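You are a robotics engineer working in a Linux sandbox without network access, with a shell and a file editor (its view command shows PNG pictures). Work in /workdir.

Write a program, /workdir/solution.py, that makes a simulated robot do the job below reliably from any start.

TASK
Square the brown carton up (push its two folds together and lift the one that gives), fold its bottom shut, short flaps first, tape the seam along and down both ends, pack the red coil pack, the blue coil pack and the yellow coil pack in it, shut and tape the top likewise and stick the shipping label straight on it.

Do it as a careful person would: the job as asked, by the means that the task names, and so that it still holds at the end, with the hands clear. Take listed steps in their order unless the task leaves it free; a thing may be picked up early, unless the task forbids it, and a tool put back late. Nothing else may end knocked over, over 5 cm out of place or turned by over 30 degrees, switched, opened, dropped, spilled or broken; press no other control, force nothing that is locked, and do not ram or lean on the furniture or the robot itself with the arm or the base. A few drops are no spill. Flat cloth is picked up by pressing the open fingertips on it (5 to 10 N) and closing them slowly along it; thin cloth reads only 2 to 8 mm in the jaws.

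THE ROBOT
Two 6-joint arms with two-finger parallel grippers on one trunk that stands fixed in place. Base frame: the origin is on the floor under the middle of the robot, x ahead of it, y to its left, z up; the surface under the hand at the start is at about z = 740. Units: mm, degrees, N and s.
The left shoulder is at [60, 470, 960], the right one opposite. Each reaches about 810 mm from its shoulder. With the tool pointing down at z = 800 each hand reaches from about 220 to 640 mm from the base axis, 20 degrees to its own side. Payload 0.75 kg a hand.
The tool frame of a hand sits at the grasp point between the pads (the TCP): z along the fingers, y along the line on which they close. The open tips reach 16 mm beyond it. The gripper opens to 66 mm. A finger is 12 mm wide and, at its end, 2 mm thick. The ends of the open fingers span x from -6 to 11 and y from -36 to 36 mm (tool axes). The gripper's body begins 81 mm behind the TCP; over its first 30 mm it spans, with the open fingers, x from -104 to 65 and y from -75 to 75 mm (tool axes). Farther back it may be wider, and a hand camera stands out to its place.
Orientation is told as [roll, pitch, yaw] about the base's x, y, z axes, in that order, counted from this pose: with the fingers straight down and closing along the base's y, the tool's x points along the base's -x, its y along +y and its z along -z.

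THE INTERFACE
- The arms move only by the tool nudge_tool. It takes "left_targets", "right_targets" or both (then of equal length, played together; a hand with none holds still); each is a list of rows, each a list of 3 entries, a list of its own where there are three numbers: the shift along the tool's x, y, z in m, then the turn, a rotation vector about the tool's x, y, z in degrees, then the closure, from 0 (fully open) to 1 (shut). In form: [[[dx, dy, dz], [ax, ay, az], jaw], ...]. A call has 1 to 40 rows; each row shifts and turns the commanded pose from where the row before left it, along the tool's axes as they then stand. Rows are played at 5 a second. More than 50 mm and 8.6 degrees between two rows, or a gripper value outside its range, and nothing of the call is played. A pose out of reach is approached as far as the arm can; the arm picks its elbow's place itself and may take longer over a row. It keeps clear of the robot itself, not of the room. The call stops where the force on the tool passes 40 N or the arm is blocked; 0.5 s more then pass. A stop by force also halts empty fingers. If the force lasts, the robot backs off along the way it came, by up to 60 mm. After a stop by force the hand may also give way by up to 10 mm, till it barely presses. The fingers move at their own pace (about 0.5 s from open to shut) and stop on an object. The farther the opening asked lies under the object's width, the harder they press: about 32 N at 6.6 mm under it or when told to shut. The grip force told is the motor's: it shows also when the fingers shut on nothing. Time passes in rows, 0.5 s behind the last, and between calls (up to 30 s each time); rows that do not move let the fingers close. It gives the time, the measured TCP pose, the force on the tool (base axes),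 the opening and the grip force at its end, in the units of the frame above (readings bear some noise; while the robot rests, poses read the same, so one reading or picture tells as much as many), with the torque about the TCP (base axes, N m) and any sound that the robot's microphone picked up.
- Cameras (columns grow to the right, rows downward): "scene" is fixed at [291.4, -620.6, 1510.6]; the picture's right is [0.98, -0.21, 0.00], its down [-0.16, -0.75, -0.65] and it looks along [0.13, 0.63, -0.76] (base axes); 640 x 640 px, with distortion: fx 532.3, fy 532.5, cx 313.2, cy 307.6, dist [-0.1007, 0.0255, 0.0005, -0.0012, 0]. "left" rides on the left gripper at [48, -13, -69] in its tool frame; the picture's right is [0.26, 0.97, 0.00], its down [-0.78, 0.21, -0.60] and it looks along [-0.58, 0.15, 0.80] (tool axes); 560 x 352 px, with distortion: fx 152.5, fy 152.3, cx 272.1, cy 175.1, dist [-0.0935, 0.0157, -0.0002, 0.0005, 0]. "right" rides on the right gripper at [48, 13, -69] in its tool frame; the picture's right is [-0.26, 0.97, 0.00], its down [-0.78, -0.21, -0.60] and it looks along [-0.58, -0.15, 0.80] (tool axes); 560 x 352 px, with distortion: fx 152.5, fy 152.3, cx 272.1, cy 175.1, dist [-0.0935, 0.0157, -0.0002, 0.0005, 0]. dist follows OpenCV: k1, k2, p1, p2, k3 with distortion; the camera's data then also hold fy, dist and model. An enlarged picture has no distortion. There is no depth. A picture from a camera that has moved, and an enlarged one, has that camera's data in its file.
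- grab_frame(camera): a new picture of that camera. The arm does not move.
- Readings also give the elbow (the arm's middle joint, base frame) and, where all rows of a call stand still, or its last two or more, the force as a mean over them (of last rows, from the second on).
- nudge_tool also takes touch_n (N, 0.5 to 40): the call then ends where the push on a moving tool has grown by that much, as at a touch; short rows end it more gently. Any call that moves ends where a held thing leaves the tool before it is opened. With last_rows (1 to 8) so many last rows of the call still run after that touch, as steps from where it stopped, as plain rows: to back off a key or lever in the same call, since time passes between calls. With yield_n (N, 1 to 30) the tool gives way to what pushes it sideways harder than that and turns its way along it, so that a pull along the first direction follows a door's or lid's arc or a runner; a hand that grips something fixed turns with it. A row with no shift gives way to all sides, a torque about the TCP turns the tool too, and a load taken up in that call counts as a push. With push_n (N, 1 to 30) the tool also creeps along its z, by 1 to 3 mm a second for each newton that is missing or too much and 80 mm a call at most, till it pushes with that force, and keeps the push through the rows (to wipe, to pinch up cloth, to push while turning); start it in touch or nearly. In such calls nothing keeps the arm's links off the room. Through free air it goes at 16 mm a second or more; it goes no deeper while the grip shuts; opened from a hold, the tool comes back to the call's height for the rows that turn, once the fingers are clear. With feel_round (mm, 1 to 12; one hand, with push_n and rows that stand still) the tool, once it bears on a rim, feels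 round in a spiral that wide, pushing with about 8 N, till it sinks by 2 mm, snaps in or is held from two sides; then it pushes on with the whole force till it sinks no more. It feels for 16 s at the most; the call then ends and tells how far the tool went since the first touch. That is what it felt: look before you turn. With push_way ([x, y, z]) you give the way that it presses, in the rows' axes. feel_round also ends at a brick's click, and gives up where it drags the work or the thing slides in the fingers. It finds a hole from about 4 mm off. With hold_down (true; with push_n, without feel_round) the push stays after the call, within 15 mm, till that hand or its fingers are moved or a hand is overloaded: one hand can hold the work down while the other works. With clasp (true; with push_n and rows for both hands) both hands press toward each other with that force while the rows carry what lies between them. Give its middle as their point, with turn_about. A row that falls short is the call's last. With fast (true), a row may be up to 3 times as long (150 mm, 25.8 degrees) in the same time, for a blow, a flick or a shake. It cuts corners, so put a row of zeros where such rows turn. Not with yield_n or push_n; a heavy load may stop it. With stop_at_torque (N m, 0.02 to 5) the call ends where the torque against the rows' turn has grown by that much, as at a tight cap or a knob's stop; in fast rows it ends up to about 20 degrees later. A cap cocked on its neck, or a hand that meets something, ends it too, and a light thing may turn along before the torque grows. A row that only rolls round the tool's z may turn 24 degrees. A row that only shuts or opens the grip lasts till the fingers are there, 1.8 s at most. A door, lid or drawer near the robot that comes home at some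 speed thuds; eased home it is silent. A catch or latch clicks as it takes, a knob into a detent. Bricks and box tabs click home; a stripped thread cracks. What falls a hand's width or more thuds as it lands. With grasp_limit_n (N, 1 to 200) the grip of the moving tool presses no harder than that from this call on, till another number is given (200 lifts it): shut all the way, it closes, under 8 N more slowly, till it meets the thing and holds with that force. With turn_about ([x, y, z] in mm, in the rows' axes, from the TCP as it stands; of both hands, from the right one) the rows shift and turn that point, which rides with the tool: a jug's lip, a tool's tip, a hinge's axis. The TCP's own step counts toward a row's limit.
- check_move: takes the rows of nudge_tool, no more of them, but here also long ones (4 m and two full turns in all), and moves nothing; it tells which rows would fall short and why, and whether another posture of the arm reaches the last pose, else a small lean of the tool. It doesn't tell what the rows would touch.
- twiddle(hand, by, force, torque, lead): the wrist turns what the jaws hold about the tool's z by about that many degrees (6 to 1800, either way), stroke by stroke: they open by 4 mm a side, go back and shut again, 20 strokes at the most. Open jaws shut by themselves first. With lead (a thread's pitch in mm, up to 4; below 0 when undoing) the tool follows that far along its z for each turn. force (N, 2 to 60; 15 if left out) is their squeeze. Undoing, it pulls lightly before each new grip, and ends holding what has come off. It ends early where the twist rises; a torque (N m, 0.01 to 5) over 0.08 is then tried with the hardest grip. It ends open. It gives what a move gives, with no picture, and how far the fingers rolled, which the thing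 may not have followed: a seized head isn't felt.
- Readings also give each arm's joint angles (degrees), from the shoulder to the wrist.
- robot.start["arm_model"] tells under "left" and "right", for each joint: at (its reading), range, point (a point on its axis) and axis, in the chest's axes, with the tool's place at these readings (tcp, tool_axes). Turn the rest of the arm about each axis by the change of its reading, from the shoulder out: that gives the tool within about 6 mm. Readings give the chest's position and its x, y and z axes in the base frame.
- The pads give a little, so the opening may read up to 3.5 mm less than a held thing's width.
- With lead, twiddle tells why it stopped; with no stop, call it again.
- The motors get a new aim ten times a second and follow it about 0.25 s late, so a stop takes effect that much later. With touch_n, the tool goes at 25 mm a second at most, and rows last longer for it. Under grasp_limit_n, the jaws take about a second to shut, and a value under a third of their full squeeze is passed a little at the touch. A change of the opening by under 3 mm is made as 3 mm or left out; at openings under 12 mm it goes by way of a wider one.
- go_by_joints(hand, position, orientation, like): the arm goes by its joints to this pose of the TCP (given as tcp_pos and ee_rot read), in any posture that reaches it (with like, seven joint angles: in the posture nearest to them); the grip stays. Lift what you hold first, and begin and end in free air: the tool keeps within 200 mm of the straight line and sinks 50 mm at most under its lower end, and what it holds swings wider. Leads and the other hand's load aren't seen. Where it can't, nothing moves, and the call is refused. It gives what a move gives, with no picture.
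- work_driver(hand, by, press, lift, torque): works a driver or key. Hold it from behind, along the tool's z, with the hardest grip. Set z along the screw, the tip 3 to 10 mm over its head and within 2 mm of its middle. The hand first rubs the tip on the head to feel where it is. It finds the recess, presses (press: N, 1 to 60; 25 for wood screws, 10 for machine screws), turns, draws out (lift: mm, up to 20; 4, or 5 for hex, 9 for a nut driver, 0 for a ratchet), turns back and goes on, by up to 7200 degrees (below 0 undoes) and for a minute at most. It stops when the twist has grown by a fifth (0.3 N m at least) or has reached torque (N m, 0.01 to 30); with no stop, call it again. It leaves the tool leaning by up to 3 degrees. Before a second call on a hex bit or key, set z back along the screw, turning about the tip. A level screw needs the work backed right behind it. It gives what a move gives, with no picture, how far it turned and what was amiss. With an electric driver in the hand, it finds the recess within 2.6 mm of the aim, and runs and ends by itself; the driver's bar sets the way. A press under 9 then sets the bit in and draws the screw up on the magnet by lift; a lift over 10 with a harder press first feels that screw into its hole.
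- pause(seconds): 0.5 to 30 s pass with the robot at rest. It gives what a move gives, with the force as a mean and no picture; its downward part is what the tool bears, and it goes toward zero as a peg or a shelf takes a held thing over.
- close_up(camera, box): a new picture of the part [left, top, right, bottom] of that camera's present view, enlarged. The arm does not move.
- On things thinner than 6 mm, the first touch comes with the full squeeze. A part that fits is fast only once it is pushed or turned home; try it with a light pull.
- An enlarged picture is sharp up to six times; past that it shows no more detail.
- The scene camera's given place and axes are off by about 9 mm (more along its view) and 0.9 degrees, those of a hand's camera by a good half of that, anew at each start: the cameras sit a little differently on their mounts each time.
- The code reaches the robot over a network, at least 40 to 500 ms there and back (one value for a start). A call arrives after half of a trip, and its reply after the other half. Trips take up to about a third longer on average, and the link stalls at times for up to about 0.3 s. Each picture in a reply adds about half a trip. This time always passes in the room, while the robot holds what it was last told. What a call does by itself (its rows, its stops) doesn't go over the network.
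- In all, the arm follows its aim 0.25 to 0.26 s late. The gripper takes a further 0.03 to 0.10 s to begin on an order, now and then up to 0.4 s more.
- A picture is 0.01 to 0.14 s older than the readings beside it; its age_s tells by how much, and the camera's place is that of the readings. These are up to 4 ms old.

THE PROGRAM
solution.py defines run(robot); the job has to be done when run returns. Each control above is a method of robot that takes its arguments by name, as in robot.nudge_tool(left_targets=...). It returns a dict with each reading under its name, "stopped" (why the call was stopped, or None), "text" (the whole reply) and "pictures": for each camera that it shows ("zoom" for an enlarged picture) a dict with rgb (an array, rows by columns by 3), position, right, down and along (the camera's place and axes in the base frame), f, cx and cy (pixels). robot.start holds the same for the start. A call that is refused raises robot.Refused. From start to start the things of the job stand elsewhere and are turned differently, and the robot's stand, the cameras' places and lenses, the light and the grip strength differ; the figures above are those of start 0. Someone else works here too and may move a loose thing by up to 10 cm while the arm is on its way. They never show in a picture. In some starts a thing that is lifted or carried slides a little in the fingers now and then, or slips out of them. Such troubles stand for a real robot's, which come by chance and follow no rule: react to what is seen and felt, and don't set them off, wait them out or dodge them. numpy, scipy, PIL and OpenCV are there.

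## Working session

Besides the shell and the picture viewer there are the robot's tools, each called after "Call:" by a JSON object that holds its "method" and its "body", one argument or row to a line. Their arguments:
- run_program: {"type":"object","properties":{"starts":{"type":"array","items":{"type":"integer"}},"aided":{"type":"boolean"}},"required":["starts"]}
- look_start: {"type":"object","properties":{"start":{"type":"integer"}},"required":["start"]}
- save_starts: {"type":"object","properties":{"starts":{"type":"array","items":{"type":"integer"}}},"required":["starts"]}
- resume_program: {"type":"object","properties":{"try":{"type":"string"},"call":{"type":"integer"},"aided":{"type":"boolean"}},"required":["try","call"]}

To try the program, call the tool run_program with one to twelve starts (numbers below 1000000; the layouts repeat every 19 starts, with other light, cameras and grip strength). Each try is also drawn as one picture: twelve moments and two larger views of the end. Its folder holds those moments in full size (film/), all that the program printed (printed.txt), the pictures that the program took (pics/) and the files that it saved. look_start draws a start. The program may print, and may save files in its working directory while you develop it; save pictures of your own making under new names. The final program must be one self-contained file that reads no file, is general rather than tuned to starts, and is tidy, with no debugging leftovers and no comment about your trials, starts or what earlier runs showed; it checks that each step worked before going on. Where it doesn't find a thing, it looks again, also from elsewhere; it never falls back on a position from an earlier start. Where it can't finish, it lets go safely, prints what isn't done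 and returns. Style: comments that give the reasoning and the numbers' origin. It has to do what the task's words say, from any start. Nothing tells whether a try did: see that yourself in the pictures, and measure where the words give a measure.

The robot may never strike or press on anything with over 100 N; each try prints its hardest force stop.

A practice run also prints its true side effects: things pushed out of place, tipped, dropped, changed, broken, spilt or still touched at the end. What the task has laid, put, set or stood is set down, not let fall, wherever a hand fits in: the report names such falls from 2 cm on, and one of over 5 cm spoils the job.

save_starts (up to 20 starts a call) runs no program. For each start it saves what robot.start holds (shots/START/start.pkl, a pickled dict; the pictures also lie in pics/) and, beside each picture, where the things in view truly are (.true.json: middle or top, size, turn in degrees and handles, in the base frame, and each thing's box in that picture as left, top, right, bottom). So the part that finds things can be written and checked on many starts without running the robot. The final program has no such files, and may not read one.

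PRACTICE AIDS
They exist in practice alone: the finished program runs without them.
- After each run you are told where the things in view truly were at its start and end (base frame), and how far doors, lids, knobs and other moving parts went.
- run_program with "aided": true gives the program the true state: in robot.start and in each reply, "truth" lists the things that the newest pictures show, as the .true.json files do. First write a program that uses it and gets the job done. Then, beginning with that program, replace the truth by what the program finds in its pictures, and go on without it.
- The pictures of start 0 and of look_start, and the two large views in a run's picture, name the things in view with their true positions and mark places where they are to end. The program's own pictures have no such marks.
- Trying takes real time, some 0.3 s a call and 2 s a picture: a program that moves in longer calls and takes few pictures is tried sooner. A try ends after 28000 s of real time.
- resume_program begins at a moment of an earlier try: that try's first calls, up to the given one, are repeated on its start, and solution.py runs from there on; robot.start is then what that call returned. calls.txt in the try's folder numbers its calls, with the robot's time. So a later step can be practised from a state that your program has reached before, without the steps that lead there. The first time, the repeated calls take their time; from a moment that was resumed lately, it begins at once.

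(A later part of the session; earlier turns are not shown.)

```bash
cd /workdir && cat parts/70_poses.py
```

```text
# ---------------------------------------------------------------- the hands' poses for each step

TIP_EDGE = vec(-6, 0, 16)


def edge_pose(point, way, lean, opening=OPEN, down=-Z):
    """A leaning hand with the leading edge of its fingertips at `point`."""
    R = leaning(way, lean, down)
    return Pose(point - R @ TIP_EDGE, R, opening)


def both(pose_of, *states):
    """Paths of both hands through pose_of(hand, *state)."""
    return {hand: [pose_of(hand, *state) for state in states] for hand in HANDS}


OVERBENT = 136                                 # the walls spring back by 46 degrees, and do not bend farther than this


def pushing_run(hand, point, way, length):
    """Shut fingers that come down beside a point of the flat carton's rim and push it along `way`. They lean
    away from the shoulder as far as reach demands; past 15 degrees they would ride up on what is ahead of them."""
    out = at_height(point - SHOULDER[hand], 0)
    lean = min(np.interp(np.linalg.norm(out), [430, 700], [0, 40]), 15 if unit(out) @ way > 0.3 else 40)
    R = leaning(unit(out), lean)
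    tip = at_height(point, TABLE + 8.5 * sin(lean)) - way * (2 + 8.5 * abs(R[:, 0] @ way))
    return {hand: [tip_pose(tip + way * far + Z * up, R, 0) for far, up in ((-12, 60), (-12, 0), (length + 2, 0), (length - 10, 0), (length - 10, 60))]}


def fold_stop(carton, gap=0, up=0, lean=16):
    """The left fingertips on the table against the carton's left fold. The push has to run through the
    hinges, 4 mm above the table: at a lean of 16 degrees the 17 mm wide tips touch at that height."""
    fold = at_height(carton.point(-LENGTH / 2 - WIDTH / 2 * cos(carton.wall) - gap, 0, 0), TABLE + 17 * sin(lean) + up)
    return edge_pose(fold, carton.along, lean)


def fold_lifter(carton, wall, gap=0, up=0):
    """The right fingertips at the right fold, which gives: it swings up about the lower wall's right
    hinge. The fingers right themselves as it rises, so that their edge stays in the groove between the boards."""
    hinge = at_height(carton.point(LENGTH / 2 - WIDTH / 2 * cos(carton.wall), 0, 0), TABLE + BOARD)
    fold = hinge + (carton.along * cos(wall) + Z * sin(wall)) * (WIDTH + gap) + Z * up
    return edge_pose(fold, -carton.along, np.interp(wall, [20, 70, 85, 140], [33, 8, 0, -25]))


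def squaring_runs(carton):
    walls = np.linspace(carton.wall, OVERBENT, 8)
    return [{'left': [fold_stop(carton, 12, 60), fold_stop(carton), fold_stop(carton, lean=30)],
             'right': [fold_lifter(carton, carton.wall, 12, 60), *(fold_lifter(carton, wall) for wall in walls)]}]


def opened(carton, wall=90):
    """The lying carton with its end walls at another angle and its lower wall where it was."""
    centre = carton.point(WIDTH / 2 * (cos(wall) - cos(carton.wall)), 0, 0)
    return replace(carton, x=centre[0], y=centre[1], wall=wall)


# A quarter turn of the carton about its length, clasped between the ends of the fingers, which alone
# grip well. `hold` and `camera` are (across, up) from its middle before the turn; they are chosen so that
# the hands stay high and their rails and cameras clear of the table before and after.
Tumble = namedtuple('Tumble', 'hold camera turn')
BOTTOM_UP, BACK_DOWN, TOP_UP = Tumble((-5, 42), (0, -1), -90), Tumble((40, 10), (-1, 0), 90), Tumble((36, 38), (-1, 0), 90)


def clasp(hand, tumble, centre, yaw, part=0, gap=0):
    R = about(2, yaw) @ about(0, tumble.turn * part)
    camera = R @ vec(0, *tumble.camera)
    point = centre + R @ vec(SIDE[hand] * (END + gap), *tumble.hold) - camera * 8.5
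    return edge_pose(point, -SIDE[hand] * R[:, 0], 83, 56, camera)


def clasp_runs(carton, tumble, part):
    """Coming to the carton before the turn (part 0), or leaving it after (part 1)."""
    return both(clasp, *((tumble, carton.centre + Z * up, carton.yaw, part, gap) for up, gap in ((65, 22), (0, 14), (0, 0))),
                (tumble, at_height(carton.centre, 915), carton.yaw, 0.5))


def squeeze(hand, carton, gap=0, up=0):
    """Open fingers on an end wall, to slide and turn the standing carton. The right hand leans outward as
    far as the flaps' height demands; the left one has farther to reach, and leans more for that."""
    point = carton.point(SIDE[hand] * (END + gap), 0, 15 + up)
    if hand == 'left':
        lean = np.interp(np.linalg.norm((point - SHOULDER[hand])[:2]), [650, 720], [38, 55])
    else:
        lean = np.interp(min(carton.flaps), [0, 30, 90], [35, 20, 12])
    return edge_pose(point, -SIDE[hand] * carton.along, lean)


def squeeze_runs(carton):
    return both(squeeze, (carton, 22, 70), (carton, 14), (carton,))


def sleeve_clasp(hand, carton, gap=0, up=0):
    """The fingers' ends side by side on an end wall of the standing carton, so that they set that wall's direction."""
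    outward = SIDE[hand] * heading(carton.yaw + carton.wall - 90)
    return edge_pose(carton.point(SIDE[hand] * LENGTH / 2, 0, 20 + up) + outward * (BOARD + gap), -outward, 83, OPEN)


def short_flap(hand, carton, angle, gap=0):
    """Two fingertips, so that the walls do not shear, on a short flap bent by `angle`. At a lean of 44
    degrees the rails pass beyond the long flaps' ends, and the two hands' brackets clear each other."""
    out = SIDE[hand] * carton.along
    way, face = Z * cos(angle) - out * sin(angle), out * cos(angle) + Z * sin(angle)
    tip = (carton.point(SIDE[hand] * (END - BOARD / 2), 0, SHORT_HINGE) + way * np.interp(angle, [0, 50, 90, 120], [62, 60, 45, 36])
           + face * (BOARD / 2 + gap + 8.5 * abs(cos(angle + 44))))
    return tip_pose(tip, leaning(-out, 44), 46)


def wedge(carton, up, opening=OPEN):
    """The right hand upright over the gap between the short flaps; opened, it holds both of them down."""
    return Pose(carton.point(0, -5, LONG_HINGE + 16 + up), tool_frame(-Z, -carton.across), opening)


def long_flap(hand, carton, angle, back=0, opening=0):
    """A hand pinching the corner of a long flap on its own side: the left the far flap, the right the near one."""
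    side = SIDE[hand]
    way = Z * cos(angle) + side * carton.across * sin(angle)
    R = leaning(-side * carton.along, 55, -way)
    return Pose(carton.point(side * 100, -side * (WIDTH + BOARD) / 2, LONG_HINGE) + way * 63 - R[:, 2] * back, R, opening)


# At CREASED degrees the finger under a long flap all but touches the end wall. Held there, the flaps
# spring back to about 45, and leave the short ones at about 85.
CREASED, LOOSE = 77, (85, 85, 45, 45)


def folding_runs(carton):
    return [both(short_flap, (carton, 0, 45), (carton, 60), (carton, 120)), {'right': [wedge(carton, 90), wedge(carton, -18)]},
            both(long_flap, (carton, 0, 60, 50), (carton, 0), (carton, 40), (carton, CREASED))]


def sleeve_runs(carton):
    return [*folding_runs(carton), both(sleeve_clasp, (carton, 22, 50), (carton,))]


def flap_holder(carton, up):
    """The open left fingers on both long flaps, at the end that the tape reaches last."""
    return tip_pose(carton.point(-60, -2, TOP + 8.5 + up), leaning(heading(carton.yaw - 8), 50), OPEN)


def carton_holder(carton, up):
    """The shut left fingers on the far flap, beside the tape's way."""
    return edge_pose(carton.point(-40, 55, TOP + 2.5 + up), heading(carton.yaw - 52), 58, 0)


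def gun_pick(gun, up=0, opening=None):
    """The upright hand over the lying gun's handle, its camera toward the nose."""
    return Pose(gun.centre + gun.axes @ (GUN_HOLD + Z * (12 + up)), tool_frame(-Z, gun.axes[:, 0]), opening)


def gun_raised(gun, angle, up=0, tilt=0):
    """The hand that has raised the gun by `angle` about its nose's lower edge, and then by `up`; it may tilt nose up."""
    tip = gun.centre + gun.axes @ (GUN_HOLD + GUN_NOSE - about(1, angle) @ GUN_NOSE + Z * (up - 4))
    return tip_pose(tip, gun_pick(gun).R @ about(1, tilt))


def roller_at(carton, held, way, up, lean):
    """The hand that has the roller's axle `way` mm along the seam from the carton's middle, toward its
    left end, and `up` above its top. The gun points down at lean 0; below 0 its handle leads."""
    nose = -Z * cos(lean) - carton.along * sin(lean)
    R = columns(nose, np.cross(-carton.across, nose), -carton.across) @ held.R.T
    return Pose(carton.point(-way, 0, TOP + up) - R @ (held.p + held.R @ ROLLER), R)


ON_WALL, ON_TOP = END + ROLLER_RADIUS, ROLLER_RADIUS + 2
STEEP = -60                                    # the lean at which the roller, not the blade, meets the far end
TAIL = -43                                     # the roller goes this far down the ends, for tails as on the card


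def taping_runs(carton):
    held = gun_in_hand(GUN_SWING)
    roller = ((-ON_WALL - 22, TAIL + 10, 3), (-ON_WALL, TAIL, 3), (-ON_WALL, ON_TOP, -3), (-50, ON_TOP, -18), (85, ON_TOP, -40),
              (ON_WALL, ON_TOP, STEEP), (ON_WALL, TAIL, STEEP), (ON_WALL + 35, TAIL, -36))
    return [{'left': [flap_holder(carton, 85), flap_holder(carton, 0)], 'right': [roller_at(carton, held, *r) for r in roller]},
            {'left': [carton_holder(carton, 40), carton_holder(carton, 0)]}]


def gun_cargo(held):
    return cargo_balls(GUN.body.placed(held.p, held.R))


def pack_grip(centre, axes, up=0, opening=None, hold=PACK_HOLD):
    along, height, lean = hold
    return tip_pose(centre + axes @ vec(along, 0, height) + Z * up, axes @ leaning(X, lean), opening)


def pack_slot(carton, slot):
    """Centre and axes of a pack as it touches the carton's floor in slot -1, 0 or 1. In the outer slots
    it is rolled by 20 degrees, which keeps the hand's rail off the short flap."""
    axes = about(2, carton.yaw + 90) @ about(0, -20 * slot) @ about(1, 5)
    rest = np.abs(axes[2]) @ PACK_SIZE / 2
    return carton.point(66 * slot, 10, BOARD / 2 - SHORT_HINGE + rest), axes


SLOTS = dict(zip(COLOURS, (0, 1, -1)))


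def packing_run(hand, centre, axes, height=170):
    return {hand: [pack_grip(centre, axes, up, OPEN) for up in (height, height / 3, 0)]}


def packing_runs(carton):
    return [packing_run('right', *pack_slot(carton, slot)) for slot in SLOTS.values()]


def label_grip(label, along, up, pitch, opening):
    """Fingers above and below a label, their tips `along` it from its middle."""
    way = label.axes[:, 0]
    return tip_pose(label.centre + way * along + Z * up, tool_frame(way * cos(pitch) - Z * sin(pitch), leftward(way)), opening)


def peeling_run(label):
    """Up to the label's overhanging end, and with it up and back."""
    return [label_grip(label, along, up, 25, opening)
            for along, up, opening in ((-95, 25, 30), (-70, 0, 30), (-42, -2, 30), (-47, 15, 0), (-55, 40, 0), (-70, 75, 0), (-90, 130, 0))]


def swept_by(hand, poses, below):
    """The space that the lower parts of a hand take up in these poses."""
    balls = hand_balls(hand, 30)
    return Boxes((centre, np.eye(3), [1.8 * radius] * 3) for pose in poses
                 for centre, radius in zip(pose.p + balls[:, :3] @ pose.R.T, balls[:, 3]) if centre[2] - radius < below)


def label_place(carton):
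    """The card shows the label in the middle of one long flap, its length along the seam."""
    x, y, z = carton.point(0, -LABEL_WIDTH / 2 + 1, TOP)
    return Thing(LABEL_SHEET, LABEL_SHEET, z, x, y, carton.yaw + 180)


def label_wiper(label, along, up, opening):
    way = label.axes[:, 0]
    return edge_pose(label.centre + way * along + Z * up, way, 30, opening)


def labelling_runs(carton):
    label = label_place(carton)
    return [{'right': [label_grip(label, along, up, 40, 0) for along, up in ((-3, 130), (-41, 4), (-90, 7))]},
            {'right': [label_wiper(label, 45, 40, 54), label_wiper(label, -48, 0, 54)]}]


def cargo_balls(shape, spacing=40):
    points = shape.samples(spacing)
    return np.c_[points, np.full(len(points), spacing * 0.45)]


# ------------------------------------------------------------------- where the carton should stand

ENOUGH = 22                                    # degrees or mm to spare, beyond which more is no better
HERE = np.zeros((1, 3))


def room_for(room, runs, places, cargo=(), but=('carton',)):
    """What is to spare, in degrees of the joints and mm from other things, when the runs
    ({hand: poses}) are shifted by each of the places."""
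    spare = np.full(len(places), float(ENOUGH))
    runs = [(hand, poses) for run in runs for hand, poses in run.items()]
    for hand, poses in runs:
        p, R = stacked(poses)
        spare = np.minimum(spare, room_along(hand, places[:, None] + p, R)[1].max(0))
    hopeful = spare > -15
    for hand, poses in runs:
        balls = np.vstack([hand_balls(hand, poses[-1].opening or 20), *(b for h, b in cargo if h == hand)])
        points = places[hopeful, None, None] + np.array([pose.p + balls[:, :3] @ pose.R.T for pose in poses])
        spare[hopeful] = np.minimum(spare[hopeful], (room.above_table(points, but) - balls[:, 3]).min((1, 2)) + 5)
    return spare


def room_for_carton(room, carton, places, avoid=Boxes()):
    """Likewise for the carton itself: clear of other things and of the space to avoid, and on the table but for a corner's tip."""
    points = places[:, None] + carton.shape().samples(45)
    corners = [carton.point(s * END, n * (TOP if carton.lying else WIDTH / 2 + BOARD), 0) for s in (-1, 1) for n in (-1, 1)]
    inside = -on_grid(room.from_table, places[:, None] + corners).max(1)
    apart = np.minimum(room.above_table(points, ('carton',)), avoid.distance(points)).min(1)
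    return np.minimum(apart - 15, 14 + np.where(inside > 0, 0.6, 0.3) * inside)


def stands(room, carton, yaws, runs_for, cargo=()):
    """Places for the carton on a 10 mm grid, as (what is to spare for runs_for(carton), carton).
    A standing carton is later turned on the spot, and then has to clear the robot's platform."""
    places = vec(*itertools.product(range(270, 500, 10), range(-360, 30, 10), [0]))
    found = []
    for yaw in yaws:
        origin = carton.moved(0, 0, yaw)
        spare = room_for_carton(room, origin, places)
        if not carton.lying:
            spare = np.minimum(spare, PLATFORM.distance(places + Z * TABLE) - math.hypot(END, WIDTH / 2 + BOARD))
        usable = spare > -10
        spare = np.minimum(spare[usable], room_for(room, runs_for(origin), places[usable], cargo))
        found += [(s, carton.moved(x, y, yaw)) for s, (x, y, _) in zip(spare, places[usable])]
    return found


def best_stand(candidates, near, weight=0.03):
    """The roomiest stand; each mm of way from `near` counts as `weight` against it, each degree as twice that."""
    def merit(candidate):
        spare, carton = candidate
        return spare - weight * (math.hypot(carton.x - near.x, carton.y - near.y) + 2 * abs(carton.yaw - near.yaw))

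    if not candidates:
        raise Trouble('the table has no room for the carton')
    return max(candidates, key=merit)[1]


def best_push(room, carton, target):
    """The first of the fewest pushes on its rim that bring the flat carton to the target: the run, and the carton after it.

    Friction is spread over a radius of about 110 mm, so a push that passes the middle at `lever`
    turns the carton by lever / (110^2 + lever^2) radians a mm. A degree counts as 2.5 mm.
    """
    rim = [(carton.point(side * (LENGTH + WIDTH + BOARD) / 2, at, 0), -side * carton.along) for side in (-1, 1) for at in (-95, 0, 95)]
    rim += [(carton.point(at, side * (LONG_HINGE + FLAP), 0), -side * carton.across) for side in (-1, 1) for at in (-150, -80, 0, 80, 150)]
    pushes, effects = [], []
    for point, way in rim:
        spare, hand = max((room_for(room, [pushing_run(hand, point, way, 40)], HERE)[0], hand) for hand in HANDS)
        if spare > 3:
            lever = np.cross(point - carton.centre, way)[2]
            pushes.append((hand, point, way))
            effects.append(vec(*way[:2] * 110 ** 2, math.degrees(lever)) / (110 ** 2 + lever ** 2))
    now, worth = vec(carton.x, carton.y, carton.yaw), vec(1, 1, 2.5)
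    if pushes:
        wanted = (vec(target.x, target.y, target.yaw) - now) * worth
        lengths = nnls(np.vstack([(effects * worth).T, np.full(len(pushes), 0.1)]), np.r_[wanted, 0])[0]
        for most, i in itertools.product((70, 30), np.argsort(-lengths)[:3]):
            length = min(lengths[i], most)
            run, after = pushing_run(*pushes[i], length), carton.moved(*now + effects[i] * length)
            if length > 4 and room_for(room, [run], HERE)[0] > -5 and room_for_carton(room, after, HERE)[0] > 5:
                return run, after
    return None, carton


def best_slide(room, carton, yaws, runs_for, cargo, avoid):
    """The best way to slide the carton along its length, turn it to one of the yaws, and slide it
    along its length again, so that runs_for(carton) has room. Returns what is to spare and the stops."""
    ticks = np.arange(-150, 151, 10)
    pivots = at_height(carton.centre, 0) + ticks[:, None] * carton.along
    found = []
    for yaw in yaws:
        turning = [carton.moved(0, 0, angle) for angle in np.linspace(carton.yaw, yaw, 4)]
        spare = np.min([np.minimum(room_for_carton(room, c, pivots), room_for(room, [both(squeeze, (c,))], pivots)) for c in turning], 0) + 8
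        usable = np.flatnonzero(spare > min(spare.max() - 5, 5))
        first, second = (grid.ravel() for grid in np.meshgrid(usable, ticks))
        origin = turning[-1]
        places = pivots[first] + second[:, None] * origin.along
        spare = np.min([spare[first], room_for_carton(room, origin, places, avoid),
                        room_for(room, [squeeze_runs(origin)], places) + 8, room_for(room, runs_for(origin), places, cargo)], 0)
        merit = spare - 0.03 * (np.abs(ticks[first]) + np.abs(second) + 2 * abs(yaw - carton.yaw))
        i = merit.argmax()
        stops = [carton.moved(*pivots[first[i], :2], carton.yaw), carton.moved(*pivots[first[i], :2], yaw), carton.moved(*places[i, :2], yaw)]
        found.append((merit[i], spare[i], stops))
    return max(found, key=lambda entry: entry[0])[1:]


def gun_berth(room, gun, carton):
    """Where to slide the gun so that its handle is out of the hands' way: swung toward the robot
    about the roll. That carries the weight, and the gun is raised about its nose, so both stay well on the table."""
    hub = GUN_HUB.centres[0]
    feet, margins = vec(hub, ROLLER + X * ROLLER_RADIUS, GUN_HOLD + GUN_NOSE), vec(70, 20, 20)
    others = ('gun', 'carton')
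    found = []
    for turn, x, y in itertools.product(range(0, 51, 10), range(-60, 61, 20), range(-100, 1, 20)):
        roll = gun.centre + gun.axes @ hub + vec(x, y, 0)
        berth = gun.moved(*(roll - about(2, gun.yaw + turn) @ hub)[:2], gun.yaw + turn)
        points = berth.bulk().samples(40)
        inside = -on_grid(room.from_table, berth.centre + feet @ berth.axes.T)
        spare = min(room.above_table(points, others).min() - 30, *inside - margins,
                    room_for(room, [{'right': [gun_pick(gun), gun_pick(berth)]}], HERE, but=others)[0])
        found.append((min(spare, 20) + 0.1 * min(carton.shape().distance(points).min(), 150) - 0.02 * (turn + math.hypot(x, y)), berth))
    return max(found, key=lambda entry: entry[0])[1]


def relay_spot(room):
    """The roomiest place on the table where both hands reach a pack, and what is to spare there."""
    places = vec(*itertools.product(range(260, 480, 10), range(-120, 100, 10), [0]))
    found = []
    for yaw in range(-45, 16, 15):
        pack = replace(PACK, z=TABLE + PACK_SIZE[2] / 2, yaw=yaw)
        points = places[:, None] + pack.bulk().samples(27)
        spare = np.min([room.above_table(points).min(1) - 20, -on_grid(room.from_table, points).max(1) - 10,
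                        room_for(room, [packing_run(hand, pack.centre, pack.axes, 70) for hand in HANDS], places, but=())], 0)
        found.append((spare.max(), pack.moved(*places[spare.argmax(), :2], yaw)))
    return max(found, key=lambda entry: entry[0])
```

```bash
cd /workdir && cat parts/40_seeing.py
```

```text
# ------------------------------------------------------------------------------------ seeing

# Colours as ranges of ln(red / green) and ln(blue / green), which light and shade leave alone.
# A camera's cast is taken out by bringing the table to TABLE_HUE.
TABLE_HUE = vec(-0.49, -0.12)
HUES = {'table': ((-0.80, -0.27), (-0.30, 0.06)), 'card': ((0.07, 0.38), (-0.62, -0.20)),
        'red': ((0.58, 3.0), (-0.55, 0.35)), 'blue': ((-1.6, -0.12), (0.16, 1.5)),
        'yellow': ((-0.05, 0.30), (-3.0, -0.66)), 'orange': ((0.27, 0.75), (-3.0, -0.56)),
        'grey': ((-0.14, 0.14), (-0.17, 0.14))}
RIM_HUES = {'red': (1, -0.1), 'blue': (-0.7, 0.7), 'yellow': (0.1, -1)}
# Brightness, with the table's as 1. The black robot takes on the hue of what is near it, so the dark is
# left out. White paper is brighter than the grey tray beside it, but both vary with glare and shade.
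DARK, BRIGHT = 0.42, 1.3
PAPER_LEVELS = (2.1, 1.65, BRIGHT, 1.05, 0.85)

# What is wrong with the robot's own figures: twelve errors of each arm (see true_pose), then shift and
# turn of each camera. The spreads follow the robot's description; the wrists carry most of its 2 to 6 degrees.
ARM_ERRORS = {'left': slice(0, 12), 'right': slice(12, 24)}
CAMERA_ERRORS = {'left': slice(24, 30), 'right': slice(30, 36), 'scene': slice(36, 42)}
ERROR_SPREAD = vec(*[0.3, 0.3, 0.3, 3, 3, 3, 4, 4, 4, 0.4, 0.4, 0.4] * 2, *[6, 6, 6, 0.5, 0.5, 0.5] * 2,
                   12, 12, 12, 0.9, 0.9, 0.9)


def hues_of(rgb):
    logs = np.log(cv2.GaussianBlur(rgb.astype(np.float32), (0, 0), 0.8) + 3)
    return logs[..., [0, 2]] - logs[..., 1:2]


def colour_cast(rgb):
    """How far this camera shows the green table from TABLE_HUE."""
    hues = hues_of(rgb)
    green = (hues[..., 0] < -0.25) & (np.abs(hues[..., 1] + 0.14) < 0.24) & (rgb[..., 1] > 45)
    return np.median(hues[green], 0) - TABLE_HUE if green.sum() > 500 else np.zeros(2)


def camera_pose(picture):
    u, _, vt = np.linalg.svd(columns(*(vec(*picture[k]) for k in ('right', 'down', 'along'))))
    return Pose(vec(*picture['position']), u @ vt)


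class View:
    """A picture and the camera that took it. `mount` is the camera's pose on the tool, whose arm's
    joints read `joints`; the scene camera has none and is mounted in the room."""

    def __init__(self, camera, picture, mount, joints, cast):
        self.camera, self.mount, self.joints = camera, mount, joints
        self.rgb = picture['rgb']
        self.hues = hues_of(self.rgb) - cast
        self.lit = np.ones(self.rgb.shape[:2], bool)
        light = cv2.GaussianBlur(self.rgb.max(2), (0, 0), 0.8)
        table = light[self.mask('table')]
        self.light = light / (np.median(table) if len(table) > 500 else 90)
        self.lit = self.light > DARK
        self.lens = vec([picture['f'], 0, picture['cx']], [0, picture.get('fy', picture['f']), picture['cy']], [0, 0, 1])
        self.distortion = vec(*picture.get('dist', [0] * 5))
        self.tool = self.origin = self.axes = None

    def place(self, errors):
        self.tool = Pose(np.zeros(3), np.eye(3))
        if self.joints is not None:
            self.tool = true_pose(self.camera, self.joints, errors[ARM_ERRORS[self.camera]])
        error = errors[CAMERA_ERRORS[self.camera]]
        self.origin = self.tool.p + self.tool.R @ (self.mount.p + error[:3])
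        self.axes = self.tool.R @ turned(error[3:]) @ self.mount.R
        return self

    def mask(self, *colours):
        found = np.zeros_like(self.lit)
        for colour in colours:
            low, high = np.transpose(HUES[colour])
            found |= ((self.hues > low) & (self.hues < high)).all(2)
        return found & self.lit

    def pale(self):
        return (np.abs(self.hues) < 0.28).all(2)

    def pixels(self, points):
        """Where points show; those behind the camera or far off its axis land outside the picture."""
        local = (points - self.origin) @ self.axes
        xy = local[..., :2] / np.maximum(local[..., 2:], 1e-3)
        r2 = (xy * xy).sum(-1, keepdims=True)
        k1, k2 = self.distortion[:2]
        return np.where(r2 < 9, xy * (1 + r2 * (k1 + r2 * k2)) * self.lens.diagonal()[:2] + self.lens[:2, 2], -9)

    def read(self, image, points):
        """The values of `image` where the points show, 0 outside the picture."""
        u, v = np.moveaxis(np.rint(self.pixels(points)).astype(int), -1, 0)
        return np.pad(image, 1)[np.clip(v + 1, 0, image.shape[0] + 1), np.clip(u + 1, 0, image.shape[1] + 1)]

    def sights(self, pixels):
        """Lines of sight through pixels, in the camera's axes."""
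        xy = cv2.undistortPointsIter(pixels.reshape(-1, 1, 2), self.lens, self.distortion, None, None,
                                     (cv2.TERM_CRITERIA_COUNT, 30, 0)) if pixels.size else pixels
        return unit(np.concatenate([xy.reshape(pixels.shape), np.ones(pixels.shape[:-1] + (1,))], -1))

    def papers(self, z, area, levels=(BRIGHT, 0.85), but=np.False_):
        """A mask for each patch of white paper, print and all, that would have about this area at height z."""
        pale = self.pale() & ~but
        for white in (pale & (self.light > least) for least in levels):
            for contour in cv2.findContours(np.uint8(white), cv2.RETR_CCOMP, cv2.CHAIN_APPROX_NONE)[0]:
                if len(contour) > 30 and cv2.contourArea(contour, oriented=True) < 0:
                    sights = self.sights(contour[:, 0].astype(float)) @ self.axes.T
                    border = np.float32(sights[:, :2] * (z - self.origin[2]) / np.minimum(sights[:, 2:], -1e-3))
                    hull = cv2.contourArea(cv2.convexHull(border))
                    if 0.3 < hull / area < 1.4 and cv2.contourArea(border) > 0.6 * hull:
                        yield cv2.drawContours(np.zeros(white.shape, np.uint8), [contour], 0, 1, cv2.FILLED) > 0

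    def outline(self, inside, outside, near, margin, trusted=None):
        """The border between two masks, within `margin` of the shape `near`, where trusted(origin, rays)."""
        inside = cv2.morphologyEx(inside.astype(np.uint8), cv2.MORPH_OPEN, np.ones((3, 3)))
        contours = cv2.findContours(inside, cv2.RETR_LIST, cv2.CHAIN_APPROX_NONE)[0]
        points = np.concatenate([np.zeros((0, 2), int), *(c[:, 0] for c in contours)])
        smooth = cv2.GaussianBlur(inside.astype(np.float32), (0, 0), 1.8)
        outward = unit(1e-9 - columns(*(g[points[:, 1], points[:, 0]] for g in np.gradient(smooth)[::-1])))
        steps = np.arange(-2.5, 4.01, 0.5)
        probes = np.moveaxis(points[:, None] + outward[:, None] * steps[:, None], -1, 0)[::-1]
        keep = (ndimage.map_coordinates(inside, probes[..., 1], order=0) > 0) \
            & (ndimage.map_coordinates(outside.astype(np.uint8), probes[..., -1], order=0) > 0)
        points, outward, probes = points[keep].astype(float), outward[keep], probes[:, keep]
        # Summing the inner colour's share across the border places it to a fraction of a pixel.
        colours = columns(*(ndimage.map_coordinates(self.rgb[..., c].astype(float), probes, order=1) for c in range(3)))
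        contrast = colours[:, :1] - colours[:, -1:]
        share = np.clip(((colours - colours[:, -1:]) * contrast).sum(2) / ((contrast ** 2).sum(2) + 1), 0, 1)
        points += outward * (steps[0] - 0.25 + 0.5 * share.sum(1, keepdims=True))
        sights = self.sights(np.stack([points, points + outward]))
        rays = sights[0] @ self.axes.T
        close = np.flatnonzero((np.abs(near.miss(self.origin, rays)) < margin) & (trusted(self.origin, rays) if trusted else True))
        pixel = np.linalg.norm(near.centres.mean(0) - self.origin) / self.lens[0, 0]
        return Outline(self, sights[:, close[::len(close) // 250 + 1]], math.hypot(pixel, 2))


# `sights` holds a line through each border point and one a pixel farther out; `noise` is in mm.
Outline = namedtuple('Outline', 'view sights noise')
Fit = namedtuple('Fit', 'values doubt support')


def misses(shape, outlines, which=0):
    origins = np.concatenate([np.broadcast_to(o.view.origin, o.sights[0].shape) for o in outlines])
    return shape.miss(origins, np.concatenate([o.sights[which] @ o.view.axes.T for o in outlines]))


def fit_outlines(shapes_for, guess, spread, groups, reach):
    """The values for which the shapes' outlines lie on the ones seen.

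    shapes_for(values) gives one shape for each group of outlines. Border points count only within a
    band that narrows from `reach` to 3 mm, and only if their outer side faces away from the shape.
    Returns the values, their standard deviations and the number of border points that agree.
    """
    def residuals(values, which=0):
        return np.concatenate([misses(s, g, which) for s, g in zip(shapes_for(values), groups)])

    guess, spread = vec(*guess), vec(*spread)
    noise = np.concatenate([np.full(o.sights.shape[1], o.noise) for group in groups for o in group])
    values = guess.copy()
    for band in np.r_[reach, np.geomspace(reach, 3, 9), 3]:
        r = residuals(values)
        weights = (residuals(values, 1) > r + 0.05) * np.clip(1 - (r / band) ** 2, 0, 1) / np.hypot(noise, band / 2)
        slopes = columns(*((residuals(values + step) - r) / 0.05 * weights for step in np.eye(len(values)) * 0.05))
        normal = slopes.T @ slopes + np.diag(spread ** -2)
        values = values - np.linalg.solve(normal, slopes.T @ (r * weights) + (values - guess) / spread ** 2)
    residuals(values)
    return Fit(values, np.sqrt(np.linalg.inv(normal).diagonal()), int((weights > 0).sum()))


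def search(thing, views, scores, span, turn):
    """Move the thing, by up to `span` mm and `turn` degrees, to where it covers the best of the
    views' score pictures. Returns it and the mean score, summed over the views."""
    points = thing.moved(0, 0, 0).shape().samples(20)
    points = points[::len(points) // 90 + 1]
    size = np.linalg.norm(points[:, :2], axis=1).max()
    step = min(max(span / 8, 4), size / 4)
    while True:
        shifts = np.arange(-span, span + 1, step)
        places = np.array(list(itertools.product(thing.x + shifts, thing.y + shifts, [0])))
        best = []
        for yaw in thing.yaw + np.linspace(-turn, turn, 2 * math.ceil(math.radians(turn) * size / step / 1.5) + 1):
            trial = places[:, None] + points @ about(2, yaw).T
            total = sum(view.read(score, trial).mean(1) for view, score in zip(views, scores))
            best.append((total.max(), *places[total.argmax(), :2], yaw))
        value, *pose = max(best)
        thing = thing.moved(*pose)
        if step <= 4:
            return thing, value
        span, turn, step = 1.5 * step, min(turn, math.degrees(1.5 * step / size)), max(step / 3, 4)


def carton_masks(view):
    """The carton's pixels, and those against which its outline is to be trusted. So for all things."""
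    return view.mask('card', 'orange'), view.mask('table')


def gun_masks(view):
    return view.mask('red'), view.mask('table', 'orange', 'card', 'grey')


def tray_masks(view):
    return view.mask('grey', 'red', 'blue', 'yellow'), view.mask('table')


def label_masks(view, z=LABEL.z):
    paper = np.any([np.zeros_like(view.lit), *view.papers(z, LABEL_LENGTH * LABEL_WIDTH)], 0)
    return paper, ~paper


def pack_masks(view, colour, z=PACK.z + PACK_SIZE[2] / 2):
    """A pack is known by the white sticker on its top and the rim of its own colour round that.
    The rim is thin and the sticker's glare pales it, so only the direction of its hue counts."""
    along = view.hues @ unit(vec(*RIM_HUES[colour]))
    rim = view.lit & (along > np.maximum(0.8 * np.linalg.norm(view.hues, axis=2), 0.14))
    stickers = [patch for patch in view.papers(z, np.prod(STICKER_SIZE[:2]), PAPER_LEVELS, rim)
                if rim[ndimage.binary_dilation(patch, iterations=2) & ~patch].mean() > 0.35]
    inside = np.any([np.zeros_like(rim), *stickers], 0)
    return inside, view.lit & ~inside & ndimage.binary_dilation(rim & ~inside, iterations=5)


def find(thing, views, masks, span, turn):
    """The thing where the views show it, within `span` mm and `turn` degrees of where it was; else None."""
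    masks = [masks(view) for view in views]
    scores = [inside - 1.5 * view.mask('table') for view, (inside, _) in zip(views, masks)]
    thing, score = search(thing, views, scores, span, turn)
    if score < 0.25:
        return None
    outlines = [view.outline(*pair, thing.shape(), 25) for view, pair in zip(views, masks)]
    fit = fit_outlines(lambda values: [thing.moved(*values).shape()], (thing.x, thing.y, thing.yaw), (15, 15, 10), [outlines], 18)
    return thing.moved(*fit.values) if fit.support > 40 and fit.doubt.max() < 2 else None


def find_carton(carton, views, room, span=0):
    """The carton as the views show it, and the share of its outline that this explains. It is sought within
    `span` mm of where it was expected; each hinge is first tried through its range."""
    def carton_for(values):
        return replace(carton.moved(*values[:3]), wall=max(values[3], 2), flaps=tuple(values[4:]) or carton.flaps)

    def misfit(values):
        return np.minimum(np.abs(misses(carton_for(values).shape(), outlines)), 10).sum() + np.abs(values - guess).sum() / 2

    masks = [carton_masks(view) for view in views]
    if span:
        carton = search(carton, views, [inside - 2.0 * outside for inside, outside in masks], span, span / 3)[0]
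    outlines = [view.outline(*pair, carton.shape(), 60, room.on_bare_table) for view, pair in zip(views, masks)]
    count = sum(o.sights.shape[1] for o in outlines)
    if count < 60:
        return carton, 0
    flaps = () if carton.lying else carton.flaps
    values = guess = vec(carton.x, carton.y, carton.yaw, carton.wall, *flaps)
    for reach in (25, 10):
        for i, angles in enumerate([range(2, 125, 6)] + [range(0, 95, 6)] * len(flaps), 3):
            trials = [values] + [np.r_[values[:i], angle, values[i + 1:]] for angle in angles]
            values = min(trials, key=misfit)
        fit = fit_outlines(lambda v: [carton_for(v).shape()], values, [15, 15, 8, 8] + [8] * len(flaps), [outlines], reach)
        values = fit.values
    return carton_for(values), fit.support / count


def is_taped(carton, views):
    """Whether no spot of the seam or of the ends below it shows as bare board. Tape is 0.25 to 0.6 more
    orange than the board beside it; glare or a glancing view can hide that, but not from all sides."""
    spots = [(along, TOP, Z) for along in range(-100, 101, 20)]
    spots += [(side * END, TOP - down, side * carton.along) for side in (-1, 1) for down in (12, 28)]
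    for along, up, normal in spots:
        points = np.array([carton.point(along, across, up) for across in (0, -48, 48)])
        tints = [view.read(view.hues[..., 0] - view.hues[..., 1], points) for view in views
                 if unit(view.origin - points[0]) @ normal > 0.4]
        if tints and 0.3 < max(tint[0] for tint in tints) and max(tint[0] - tint[1:].max() for tint in tints) < 0.1:
            return False
    return True


def find_held_gun(view):
    """The gun's swing in the right hand and how far it has slid along, as that hand's camera shows; None if it shows no gun."""
    def form_for(values):
        return GUN.form.placed(*gun_in_hand(*values)[:2]).placed(*view.tool[:2])

    def overlap(values):
        covered = form_for(values).miss(view.origin, rays) < 0
        return (covered & red[rows, cols]).sum() / (covered | red[rows, cols]).sum()

    # The hub is dull in the shade, so here all counts as red that is redder than board and tape.
    red = view.lit & (view.hues @ vec(1, 0.8) > 0.11)
    rows, cols = np.multiply(np.nonzero(view.lit[::4, ::4]), 4)
    rays = view.sights(np.c_[cols, rows].astype(float)) @ view.axes.T
    swing = max(range(24, 92, 3), key=lambda swing: overlap([swing]))
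    guess = max(itertools.product(range(swing - 6, swing + 7, 2), range(-16, 17, 8)), key=overlap)
    if overlap(guess) < 0.5:
        return None
    outline = view.outline(red, view.lit & ~red, form_for(guess), 12)
    return tuple(fit_outlines(lambda values: [form_for(values)], (*guess, 0), (4, 5, 3), [[outline]], 8).values[:2])


def find_held_pack(view, colour):
    """How the hand holds a pack, in the terms of PACK_HOLD, as its camera shows; None if it shows no such pack."""
    def form_for(values):
        return PACK.form.placed(*pack_in_hand(*values)[:2]).placed(*view.tool[:2])

    rim = view.mask(colour)
    sticker = view.pale() & view.lit & ~rim
    outline = view.outline(sticker, ndimage.binary_dilation(rim, iterations=4) & ~sticker, form_for(PACK_HOLD), 40)
    fits = [fit_outlines(lambda values: [form_for(values)], (*PACK_HOLD + X * slid, 0, 0), (15, 10, 12, 3, 2), [[outline]], 20)
            for slid in (0, -25, -50, 20)]
    fit = max(fits, key=lambda fit: fit.support)
    return fit.values[:3] if fit.support > 60 else None


def calibrate(views, carton):
    """The robot's errors and the flat carton's place that make all views of it agree."""
    def shapes_for(values):
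        for view in views:
            view.place(values[3:])
        return [carton.moved(*values[:3]).shape()]

    outlines = [v.outline(v.mask('card'), v.mask('table'), carton.shape(), 60) for v in views]
    fit = fit_outlines(shapes_for, [carton.x, carton.y, carton.yaw, *ERROR_SPREAD * 0], [50, 50, 10, *ERROR_SPREAD],
                       [outlines], 45)
    carton = carton.moved(*fit.values[:3])
    agreement = [np.sum(np.abs(misses(carton.shape(), [o])) < 2) for o in outlines]
    return fit.values[3:], carton, agreement
```

```bash
cd /workdir && cat parts/30_shapes.py parts/50_room.py; cat tmp/pics.py tmp/packset.py tmp/ed.py
```

```text
# -------------------------------------------------------------------------------- the things

# The carton's measures: hinge to hinge 220 x 150, board 4 thick and outside the hinges. The long
# flaps hinge 50.5 from the middle, the short ones a board's thickness nearer; all are 76 long.
LENGTH, WIDTH, BOARD, FLAP = 220.0, 150.0, 4.0, 76.0
LONG_HINGE, SHORT_HINGE = 50.5, 46.5
END = LENGTH / 2 + BOARD                       # from the middle to an end wall's outer face
TOP = LONG_HINGE + BOARD / 2                   # ... and to the outer face of shut flaps
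# Heights of the middle: lying on a long wall, standing on open flaps, standing on shut ones.
LYING, ON_FLAPS, UPRIGHT = TABLE + WIDTH / 2 + BOARD, TABLE + LONG_HINGE + FLAP, TABLE + TOP
SPREAD, SHUT = (0, 0, 0, 0), (90, 90, 90, 90)


@dataclass
class Carton:
    """The carton: `along` points from its left end to its right one, `across` away from the robot.

    `flaps` are the angles, inward from their walls' planes, of the left, right, near and far flap on
    top; `other_flaps` those underneath. A lying carton is the standing one tipped toward the robot.
    `wall` is the angle between the lower long wall and the end walls: 2 when flat, 90 when square.
    """
    x: float
    y: float
    yaw: float
    lying: bool = True
    wall: float = 90
    flaps: tuple = SPREAD
    other_flaps: tuple = SPREAD

    @property
    def centre(self):
        if self.lying:
            return vec(self.x, self.y, TABLE + BOARD + WIDTH / 2 * sin(self.wall))
        return vec(self.x, self.y, UPRIGHT if self.other_flaps == SHUT else ON_FLAPS)

    @property
    def along(self):
        return heading(self.yaw)

    @property
    def across(self):
        return heading(self.yaw + 90)

    def point(self, along, across, up):
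        return self.centre + self.along * along + self.across * across + Z * up

    def moved(self, x, y, yaw):
        return replace(self, x=x, y=y, yaw=yaw)

    def bulk(self):
        return self.shape()

    def shape(self):
        slant = heading(self.wall)
        walls = ((-X * LENGTH / 2, slant, leftward(slant), WIDTH, SHORT_HINGE),
                 (X * LENGTH / 2, slant, -leftward(slant), WIDTH, SHORT_HINGE),
                 (-slant * WIDTH / 2, X, -Y, LENGTH, LONG_HINGE),
                 (slant * WIDTH / 2, X, Y, LENGTH, LONG_HINGE))
        boxes = []
        for (inner, run, out, length, hinge), upper, lower in zip(walls, self.flaps, self.other_flaps):
            middle = inner + out * BOARD / 2
            boxes.append((middle, columns(run, out, Z), (length + BOARD * sin(self.wall), BOARD, 2 * hinge)))
            for end, angle in ((Z, upper), (-Z, lower)):
                way, face = end * cos(angle) - out * sin(angle), out * cos(angle) + end * sin(angle)
                boxes.append((middle + end * hinge + way * FLAP / 2, columns(run, face, way), (length - 4, BOARD, FLAP)))
        return Boxes(boxes).placed(self.centre, about(2, self.yaw) @ about(0, 90 * self.lying))


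def block(x, y, z, size):
    return Boxes([(vec(x, y, z), np.eye(3), size)])


def disc(x, y, z, radius, thickness):
    """Eight boxes turned about z make a 16-sided disc."""
    size = (2 * radius * 0.99, 2 * radius * 0.197, thickness)
    return Boxes((vec(x, y, z), about(2, 22.5 * i), size) for i in range(8))


@dataclass
class Thing:
    """A rigid thing on the table: `form` is the part that it is known by, `body` all that must not
    be hit, and `z` the height of its own origin."""
    form: Boxes
    body: Boxes
    z: float
    x: float = 0
    y: float = 0
    yaw: float = 0

    @property
    def centre(self):
        return vec(self.x, self.y, self.z)

    @property
    def axes(self):
        return about(2, self.yaw)

    def moved(self, x, y, yaw):
        return replace(self, x=x, y=y, yaw=yaw)

    def shape(self):
        return self.form.placed(self.centre, self.axes)

    def bulk(self):
        return self.body.placed(self.centre, self.axes)


# The tape gun in its own axes: x from the handle to the nose, y toward the blade, z along the roll's axis.
GUN_HANDLE = block(-86.5, -17, 0, (128, 19, 31))
GUN_HUB = disc(36.5, 9.5, 25.5, 37.7, 2)
GUN_ROLL = disc(36.5, 9.5, 1, 55, 50)
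ROLLER, ROLLER_RADIUS = vec(137.6, -46, 0), 14
GUN_WEIGHT, GUN_BALANCE = 4.5, vec(25, 5, 0)
GUN = Thing(GUN_HANDLE + GUN_HUB,
            GUN_HANDLE + GUN_ROLL + block(115, -30, 0, (75, 62, 56)) + block(20, -15, -27, (130, 70, 4)), TABLE + 29)

# The gun is taken 76 mm behind its middle. Its weight swings it down between the pads; it is let swing
# to 72 degrees, where it lies nearly in line with the hand and the jaws bear the roller's push best.
GUN_HOLD, GUN_SWING = vec(-76, -18, -4), 72
GUN_NOSE = vec(226, 0, -25)                    # the nose's lower edge, from the hold


def gun_in_hand(swing, along=0, twist=0):
    """The gun's pose in tool axes. It swings and twists about the fingertips."""
    R = columns(vec(cos(swing), 0, sin(swing)), -Y, vec(sin(swing), 0, -cos(swing))) @ about(2, twist)
    return Pose(vec(2, 0, 12) - R @ (GUN_HOLD + X * along), R)


# Packs, tray and label have their x along a pack's or the label's length. The label overhangs its feeder by 30.
COLOURS = ('red', 'blue', 'yellow')
PACK_SIZE, STICKER_SIZE, PACK_WEIGHT = (104, 54, 44), (88, 46, 0.6), 1.5
PACK = Thing(block(0, 0, 22, STICKER_SIZE), block(0, 0, 0, PACK_SIZE), TABLE + 26)
TRAY = Thing(*[block(0, 0, 0, (150, 270, 14))] * 2, TABLE + 7)
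LABEL_LENGTH, LABEL_WIDTH = 114, 76
LABEL_SHEET = block(0, 0, 0, (LABEL_LENGTH, LABEL_WIDTH, 0.6))
LABEL = Thing(LABEL_SHEET, LABEL_SHEET + block(32, 0, -38, (122, 120, 74)), TABLE + 75)
PLATFORM = block(-110, 0, 417, (600, 1600, 832))

# The fingertips take a pack's long sides 30 mm beyond its middle and 7 above it, and the hand leans back by
# 28 degrees: in the carton, the bracket then passes the far flap and the camera the near one.
PACK_HOLD = vec(30, 7, 28)


def pack_in_hand(along, up, lean, aside=0, twist=0):
    """A pack's pose in tool axes."""
    R = leaning(X, lean).T @ about(2, twist)
    return Pose(FINGERTIP - R @ vec(along, aside, up), R)


# ----------------------------------------------------------------------------- keeping clear

CELL = 10
GRID = np.stack(np.meshgrid(np.arange(120, 1000, CELL), np.arange(-1000, 800, CELL), [TABLE], indexing='ij'), -1)[:, :, 0]
CLUTTER_TOP = TABLE + 160                      # heaps of cloth stand up to 145 high
CLEARANCE = 25                                 # kept on free moves: several times the arm's lag and sag


def on_grid(values, points):
    cells = np.moveaxis((points[..., :2] - GRID[0, 0, :2]) / CELL, -1, 0)
    return ndimage.map_coordinates(values, cells, order=1, mode='nearest')


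def signed_distance(region):
    """Distance from a region of the grid, below 0 within it."""
    if not region.any():
        return np.full(region.shape, 1e3)
    outside, inside = ndimage.distance_transform_edt(~region), ndimage.distance_transform_edt(region)
    return np.where(region, 0.5 - inside, outside - 0.5) * CELL


class Room:
    """What the arms must not meet: the table, the robot, the things of the job by name, and clutter,
    which is whatever else hides the table. Until the table is mapped, all of it counts as cluttered."""

    def __init__(self, scene_camera):
        self.fixed = PLATFORM + block(*scene_camera, (160, 160, 160))
        for shoulder in SHOULDER.values():
            self.fixed += block(*shoulder - Z * 60, (190, 190, 240))
        self.things = {}
        self.from_clutter = np.full(GRID.shape[:2], -1e3)
        self.from_table = np.full(GRID.shape[:2], -1e3)

    def supposing(self, name, thing):
        """The room as it would be with a thing elsewhere."""
        room = copy.copy(self)
        room.things = {**self.things, name: thing.bulk()}
        return room

    def map_table(self, views):
        green = np.any([view.read(ndimage.binary_erosion(view.mask('table')), GRID) for view in views], 0)
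        green = ndimage.binary_opening(green)
        table = cv2.fillConvexPoly(np.zeros(green.shape, np.uint8), cv2.convexHull(cv2.findNonZero(np.uint8(green))), 1) > 0
        # Known things hide a little more than they stand on, and slivers along the edge are no clutter.
        known = sum(self.things.values(), Boxes()).distance(GRID) < 35
        self.from_clutter = signed_distance(ndimage.binary_opening(table & ~green & ~known, iterations=2))
        self.from_table = signed_distance(table)

    def on_bare_table(self, origin, rays):
        """Which lines of sight end well inside the table's edge and pass the other things by. The floor,
        the tape roll and a pack's shaded side all have nearly the carton's colour."""
        ends = origin + rays * (TABLE - origin[2]) / np.minimum(rays[:, 2:], -1e-3)
        others = sum((shape for name, shape in self.things.items() if name != 'carton'), Boxes())
        return (on_grid(self.from_table, ends) < -15) & (others.miss(origin, rays) > 10)

    def above_table(self, points, but=()):
        """Distance of points from all that stands on or by the table, but the named things."""
        shapes = sum((shape for name, shape in self.things.items() if name not in but), self.fixed)
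        aside, above = on_grid(self.from_clutter, points), points[..., 2] - CLUTTER_TOP
        clutter = np.hypot(np.maximum(aside, 0), np.maximum(above, 0)) + np.minimum(np.maximum(aside, above), 0)
        return np.minimum(shapes.distance(points), clutter)

    def distance(self, points, but=()):
        return np.minimum(self.above_table(points, but), points[..., 2] - TABLE)


def find_route(hand, start, goal, tool_balls, distance, sway=2):
    """Postures that lead from start to goal, joined by straight moves of the joints, clear of
    everything by CLEARANCE; near the two ends only by as much as those allow. The upward direction
    in tool axes strays from those at the ends by `sway`, or by more where there is no such way.

    Shortest paths are tried through a net of postures above and between the ends, and only the
    links on such a path are checked.
    """
    ends = np.stack([start, goal])
    end_points, radii = arm_balls(hand, ends, tool_balls)
    end_room, end_ups = distance(end_points) - radii, forward(hand, ends).R[:, 2]

    def clear(postures):
        points, ups = arm_balls(hand, postures, tool_balls)[0], forward(hand, postures).R[:, 2]
        allowed = (end_room[:, None] - 3 + 0.15 / scatter ** 2 * np.linalg.norm(points - end_points[:, None], axis=-1)).min(0)
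        return ((distance(points) - radii >= np.minimum(allowed, CLEARANCE)).all(1) & (points[..., 2].max(1) < 1420)
                & (np.abs(ups - np.clip(ups, end_ups.min(0), end_ups.max(0))).max(1) < sway * scatter))

    raised = [nearest_posture(hand, p + Z * up - R[:, 2] * back, R, q) for q in ends for p, R in [forward(hand, q)[:2]]
              for up, back in ((0, 0), (50, 0), (110, 0), (180, 0), (20, 50), (80, 60))]
    rng = np.random.default_rng(0)
    for scatter in (1, 1.6, 2.4):
        blends = start + rng.random((200, 1)) * (goal - start)
        nodes = np.vstack([raised, blends + rng.normal(vec(0, -8, -5, 0, 0, 0), vec(10, 12, 12, 15, 15, 15) * scatter, (200, 6))])
        # The robot may refuse to pass a straight wrist while other joints move, so that is done between twin postures.
        twins = [np.where(np.arange(6) == 4, bend, nodes[:90]) for bend in (-23, 23) if start[4] * goal[4] < 0]
        nodes = np.vstack([nodes, *twins])
        nodes = np.vstack([ends, nodes[clear(nodes) & (room_in_joints(nodes) > 3) & (np.abs(nodes[:, 4]) > 22)]])
        gaps = (nodes[:, None] - nodes) * vec(1, 1, 1, 0.6, 0.6, 0.4)
        costs = np.linalg.norm(gaps, axis=-1) + 8
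        costs[(np.outer(nodes[:, 4], nodes[:, 4]) < 0) & (np.abs(np.delete(gaps, 4, -1)).max(-1) > 0.1)] = 0
        checked = set()
        for _ in range(400):
            before = dijkstra(costs, indices=0, return_predecessors=True)[1]
            path = [1]
            while path[-1] > 0:
                path.append(before[path[-1]])
            if path[-1] < 0:
                break
            for a, b in zip(path, path[1:]):
                if (a, b) not in checked and not clear(np.linspace(nodes[a], nodes[b], int(costs[a, b] / 2))).all():
                    costs[a, b] = costs[b, a] = 0
                    break
                checked.add((a, b))
            else:
                return nodes[path[::-1]]
    raise Trouble(f'no clear way for the {hand} arm')


def room_along(hand, p, R):
    """For runs of poses (along the last axis but the vector's), each of the two postures and the
    degrees it has to spare: from the joints' limits, and from a straight wrist, which cannot be steered."""
    postures = inverse(hand, p, R)
    room = np.minimum(room_in_joints(postures), np.abs(postures[..., 4]) - 5).min(-1)
    jumps = np.abs(np.diff(postures, axis=-2)).max((-1, -2), initial=0)
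    return postures, np.where(jumps < 130, room, -90)


"""pics.py RUN name[:x0,y0,x1,y1] ... -> tmp/z.png"""
import sys,glob
from PIL import Image,ImageDraw
d=sorted(glob.glob(f'/workdir/runs/{sys.argv[1]}*'))[0]; ims=[]
for a in sys.argv[2:]:
    n,*b=a.split(':'); f=(glob.glob(f'{d}/pics/{n}*.png')+glob.glob(f'{d}/film/{n}*.png'))[0]; im=Image.open(f).convert('RGB')
    if b: im=im.crop([int(v) for v in b[0].split(',')])
    im=im.resize((im.width*352//im.height,352),Image.LANCZOS); ImageDraw.Draw(im).text((2,2),n,fill='red'); ims.append(im)
rows=[[]]
for im in ims:
    if sum(i.width for i in rows[-1])+im.width>1250: rows.append([])
    rows[-1].append(im)
o=Image.new('RGB',(max(sum(i.width for i in r) for r in rows),352*len(rows)))
for y,r in enumerate(rows):
    x=0
    for im in r: o.paste(im,(x,352*y)); x+=im.width
o.save('/workdir/tmp/z.png')
"""collect all looks at packs: tmp/packset.pkl"""
import sys,re; sys.path.insert(0,'/workdir/src')
from rig import *
def picmap(d):
    calls=[int(l.split()[0]) for l in open(d+'/calls.txt') if l.split()[3:4] in(['grab_frame'],['close_up'])]
    pics=sorted((p for p in glob.glob(d+'/pics/*.png') if not os.path.basename(p).startswith('000')),key=lambda p:int(os.path.basename(p).split('_')[0]))
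    assert len(calls)==len(pics),(d,len(calls),len(pics)); return dict(zip(calls,pics))
if __name__=='__main__':
    out=[]
    for d in sorted(glob.glob('/workdir/runs/09[39]*')+glob.glob('/workdir/runs/10[5-9]*')+glob.glob('/workdir/runs/1[1-9]*')):
        if not os.path.exists(d+'/state_s9.pkl') or not os.path.exists(d+'/state_s1.pkl'): continue
        try: M=picmap(d)
        except AssertionError as e: print(e); continue
        J=state(d[14:],'s9'); F=[m for l in open(d+'/log.txt') for m in [re.match(r'\[(\d+)\] find (\w+) coil pack (\d+) (None|\((.*?)\))',l)] if m]
        for i,m in enumerate(F):
            n,col=int(m[1]),m[2]; good=next((g for g in F[i:] if g[2]==col and g[5]),None)
            pose=[float(x) for x in good[5].split(',')] if good else (J.things[col].x,J.things[col].y,J.things[col].yaw)
            if n not in M: continue
            v=viewof(J,M[n]); out.append((d[14:],n,col,int(m[3]),m[5] is not None,pose,pack_views([v]),J.body.casts,J.body.errors))
    pickle.dump(out,open('/workdir/tmp/packset.pkl','wb')); print(len(out),sum(not o[4] for o in out))
def sub(f,*pairs):
    f='/workdir/parts/'+[n for n in __import__('os').listdir('/workdir/parts') if n.startswith(f)][0]; s=open(f).read()
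    for a,b in pairs:
        assert s.count(a)==1,(f,a,s.count(a)); s=s.replace(a,b)
    open(f,'w').write(s)
def cut(f,a,b,new):
    f='/workdir/parts/'+[n for n in __import__('os').listdir('/workdir/parts') if n.startswith(f)][0]; s=open(f).read()
    assert s.count(a)==1,(f,a,s.count(a)); i=s.index(a); j=s.index(b,i+1) if b else len(s); open(f,'w').write(s[:i]+new+s[j:])
```

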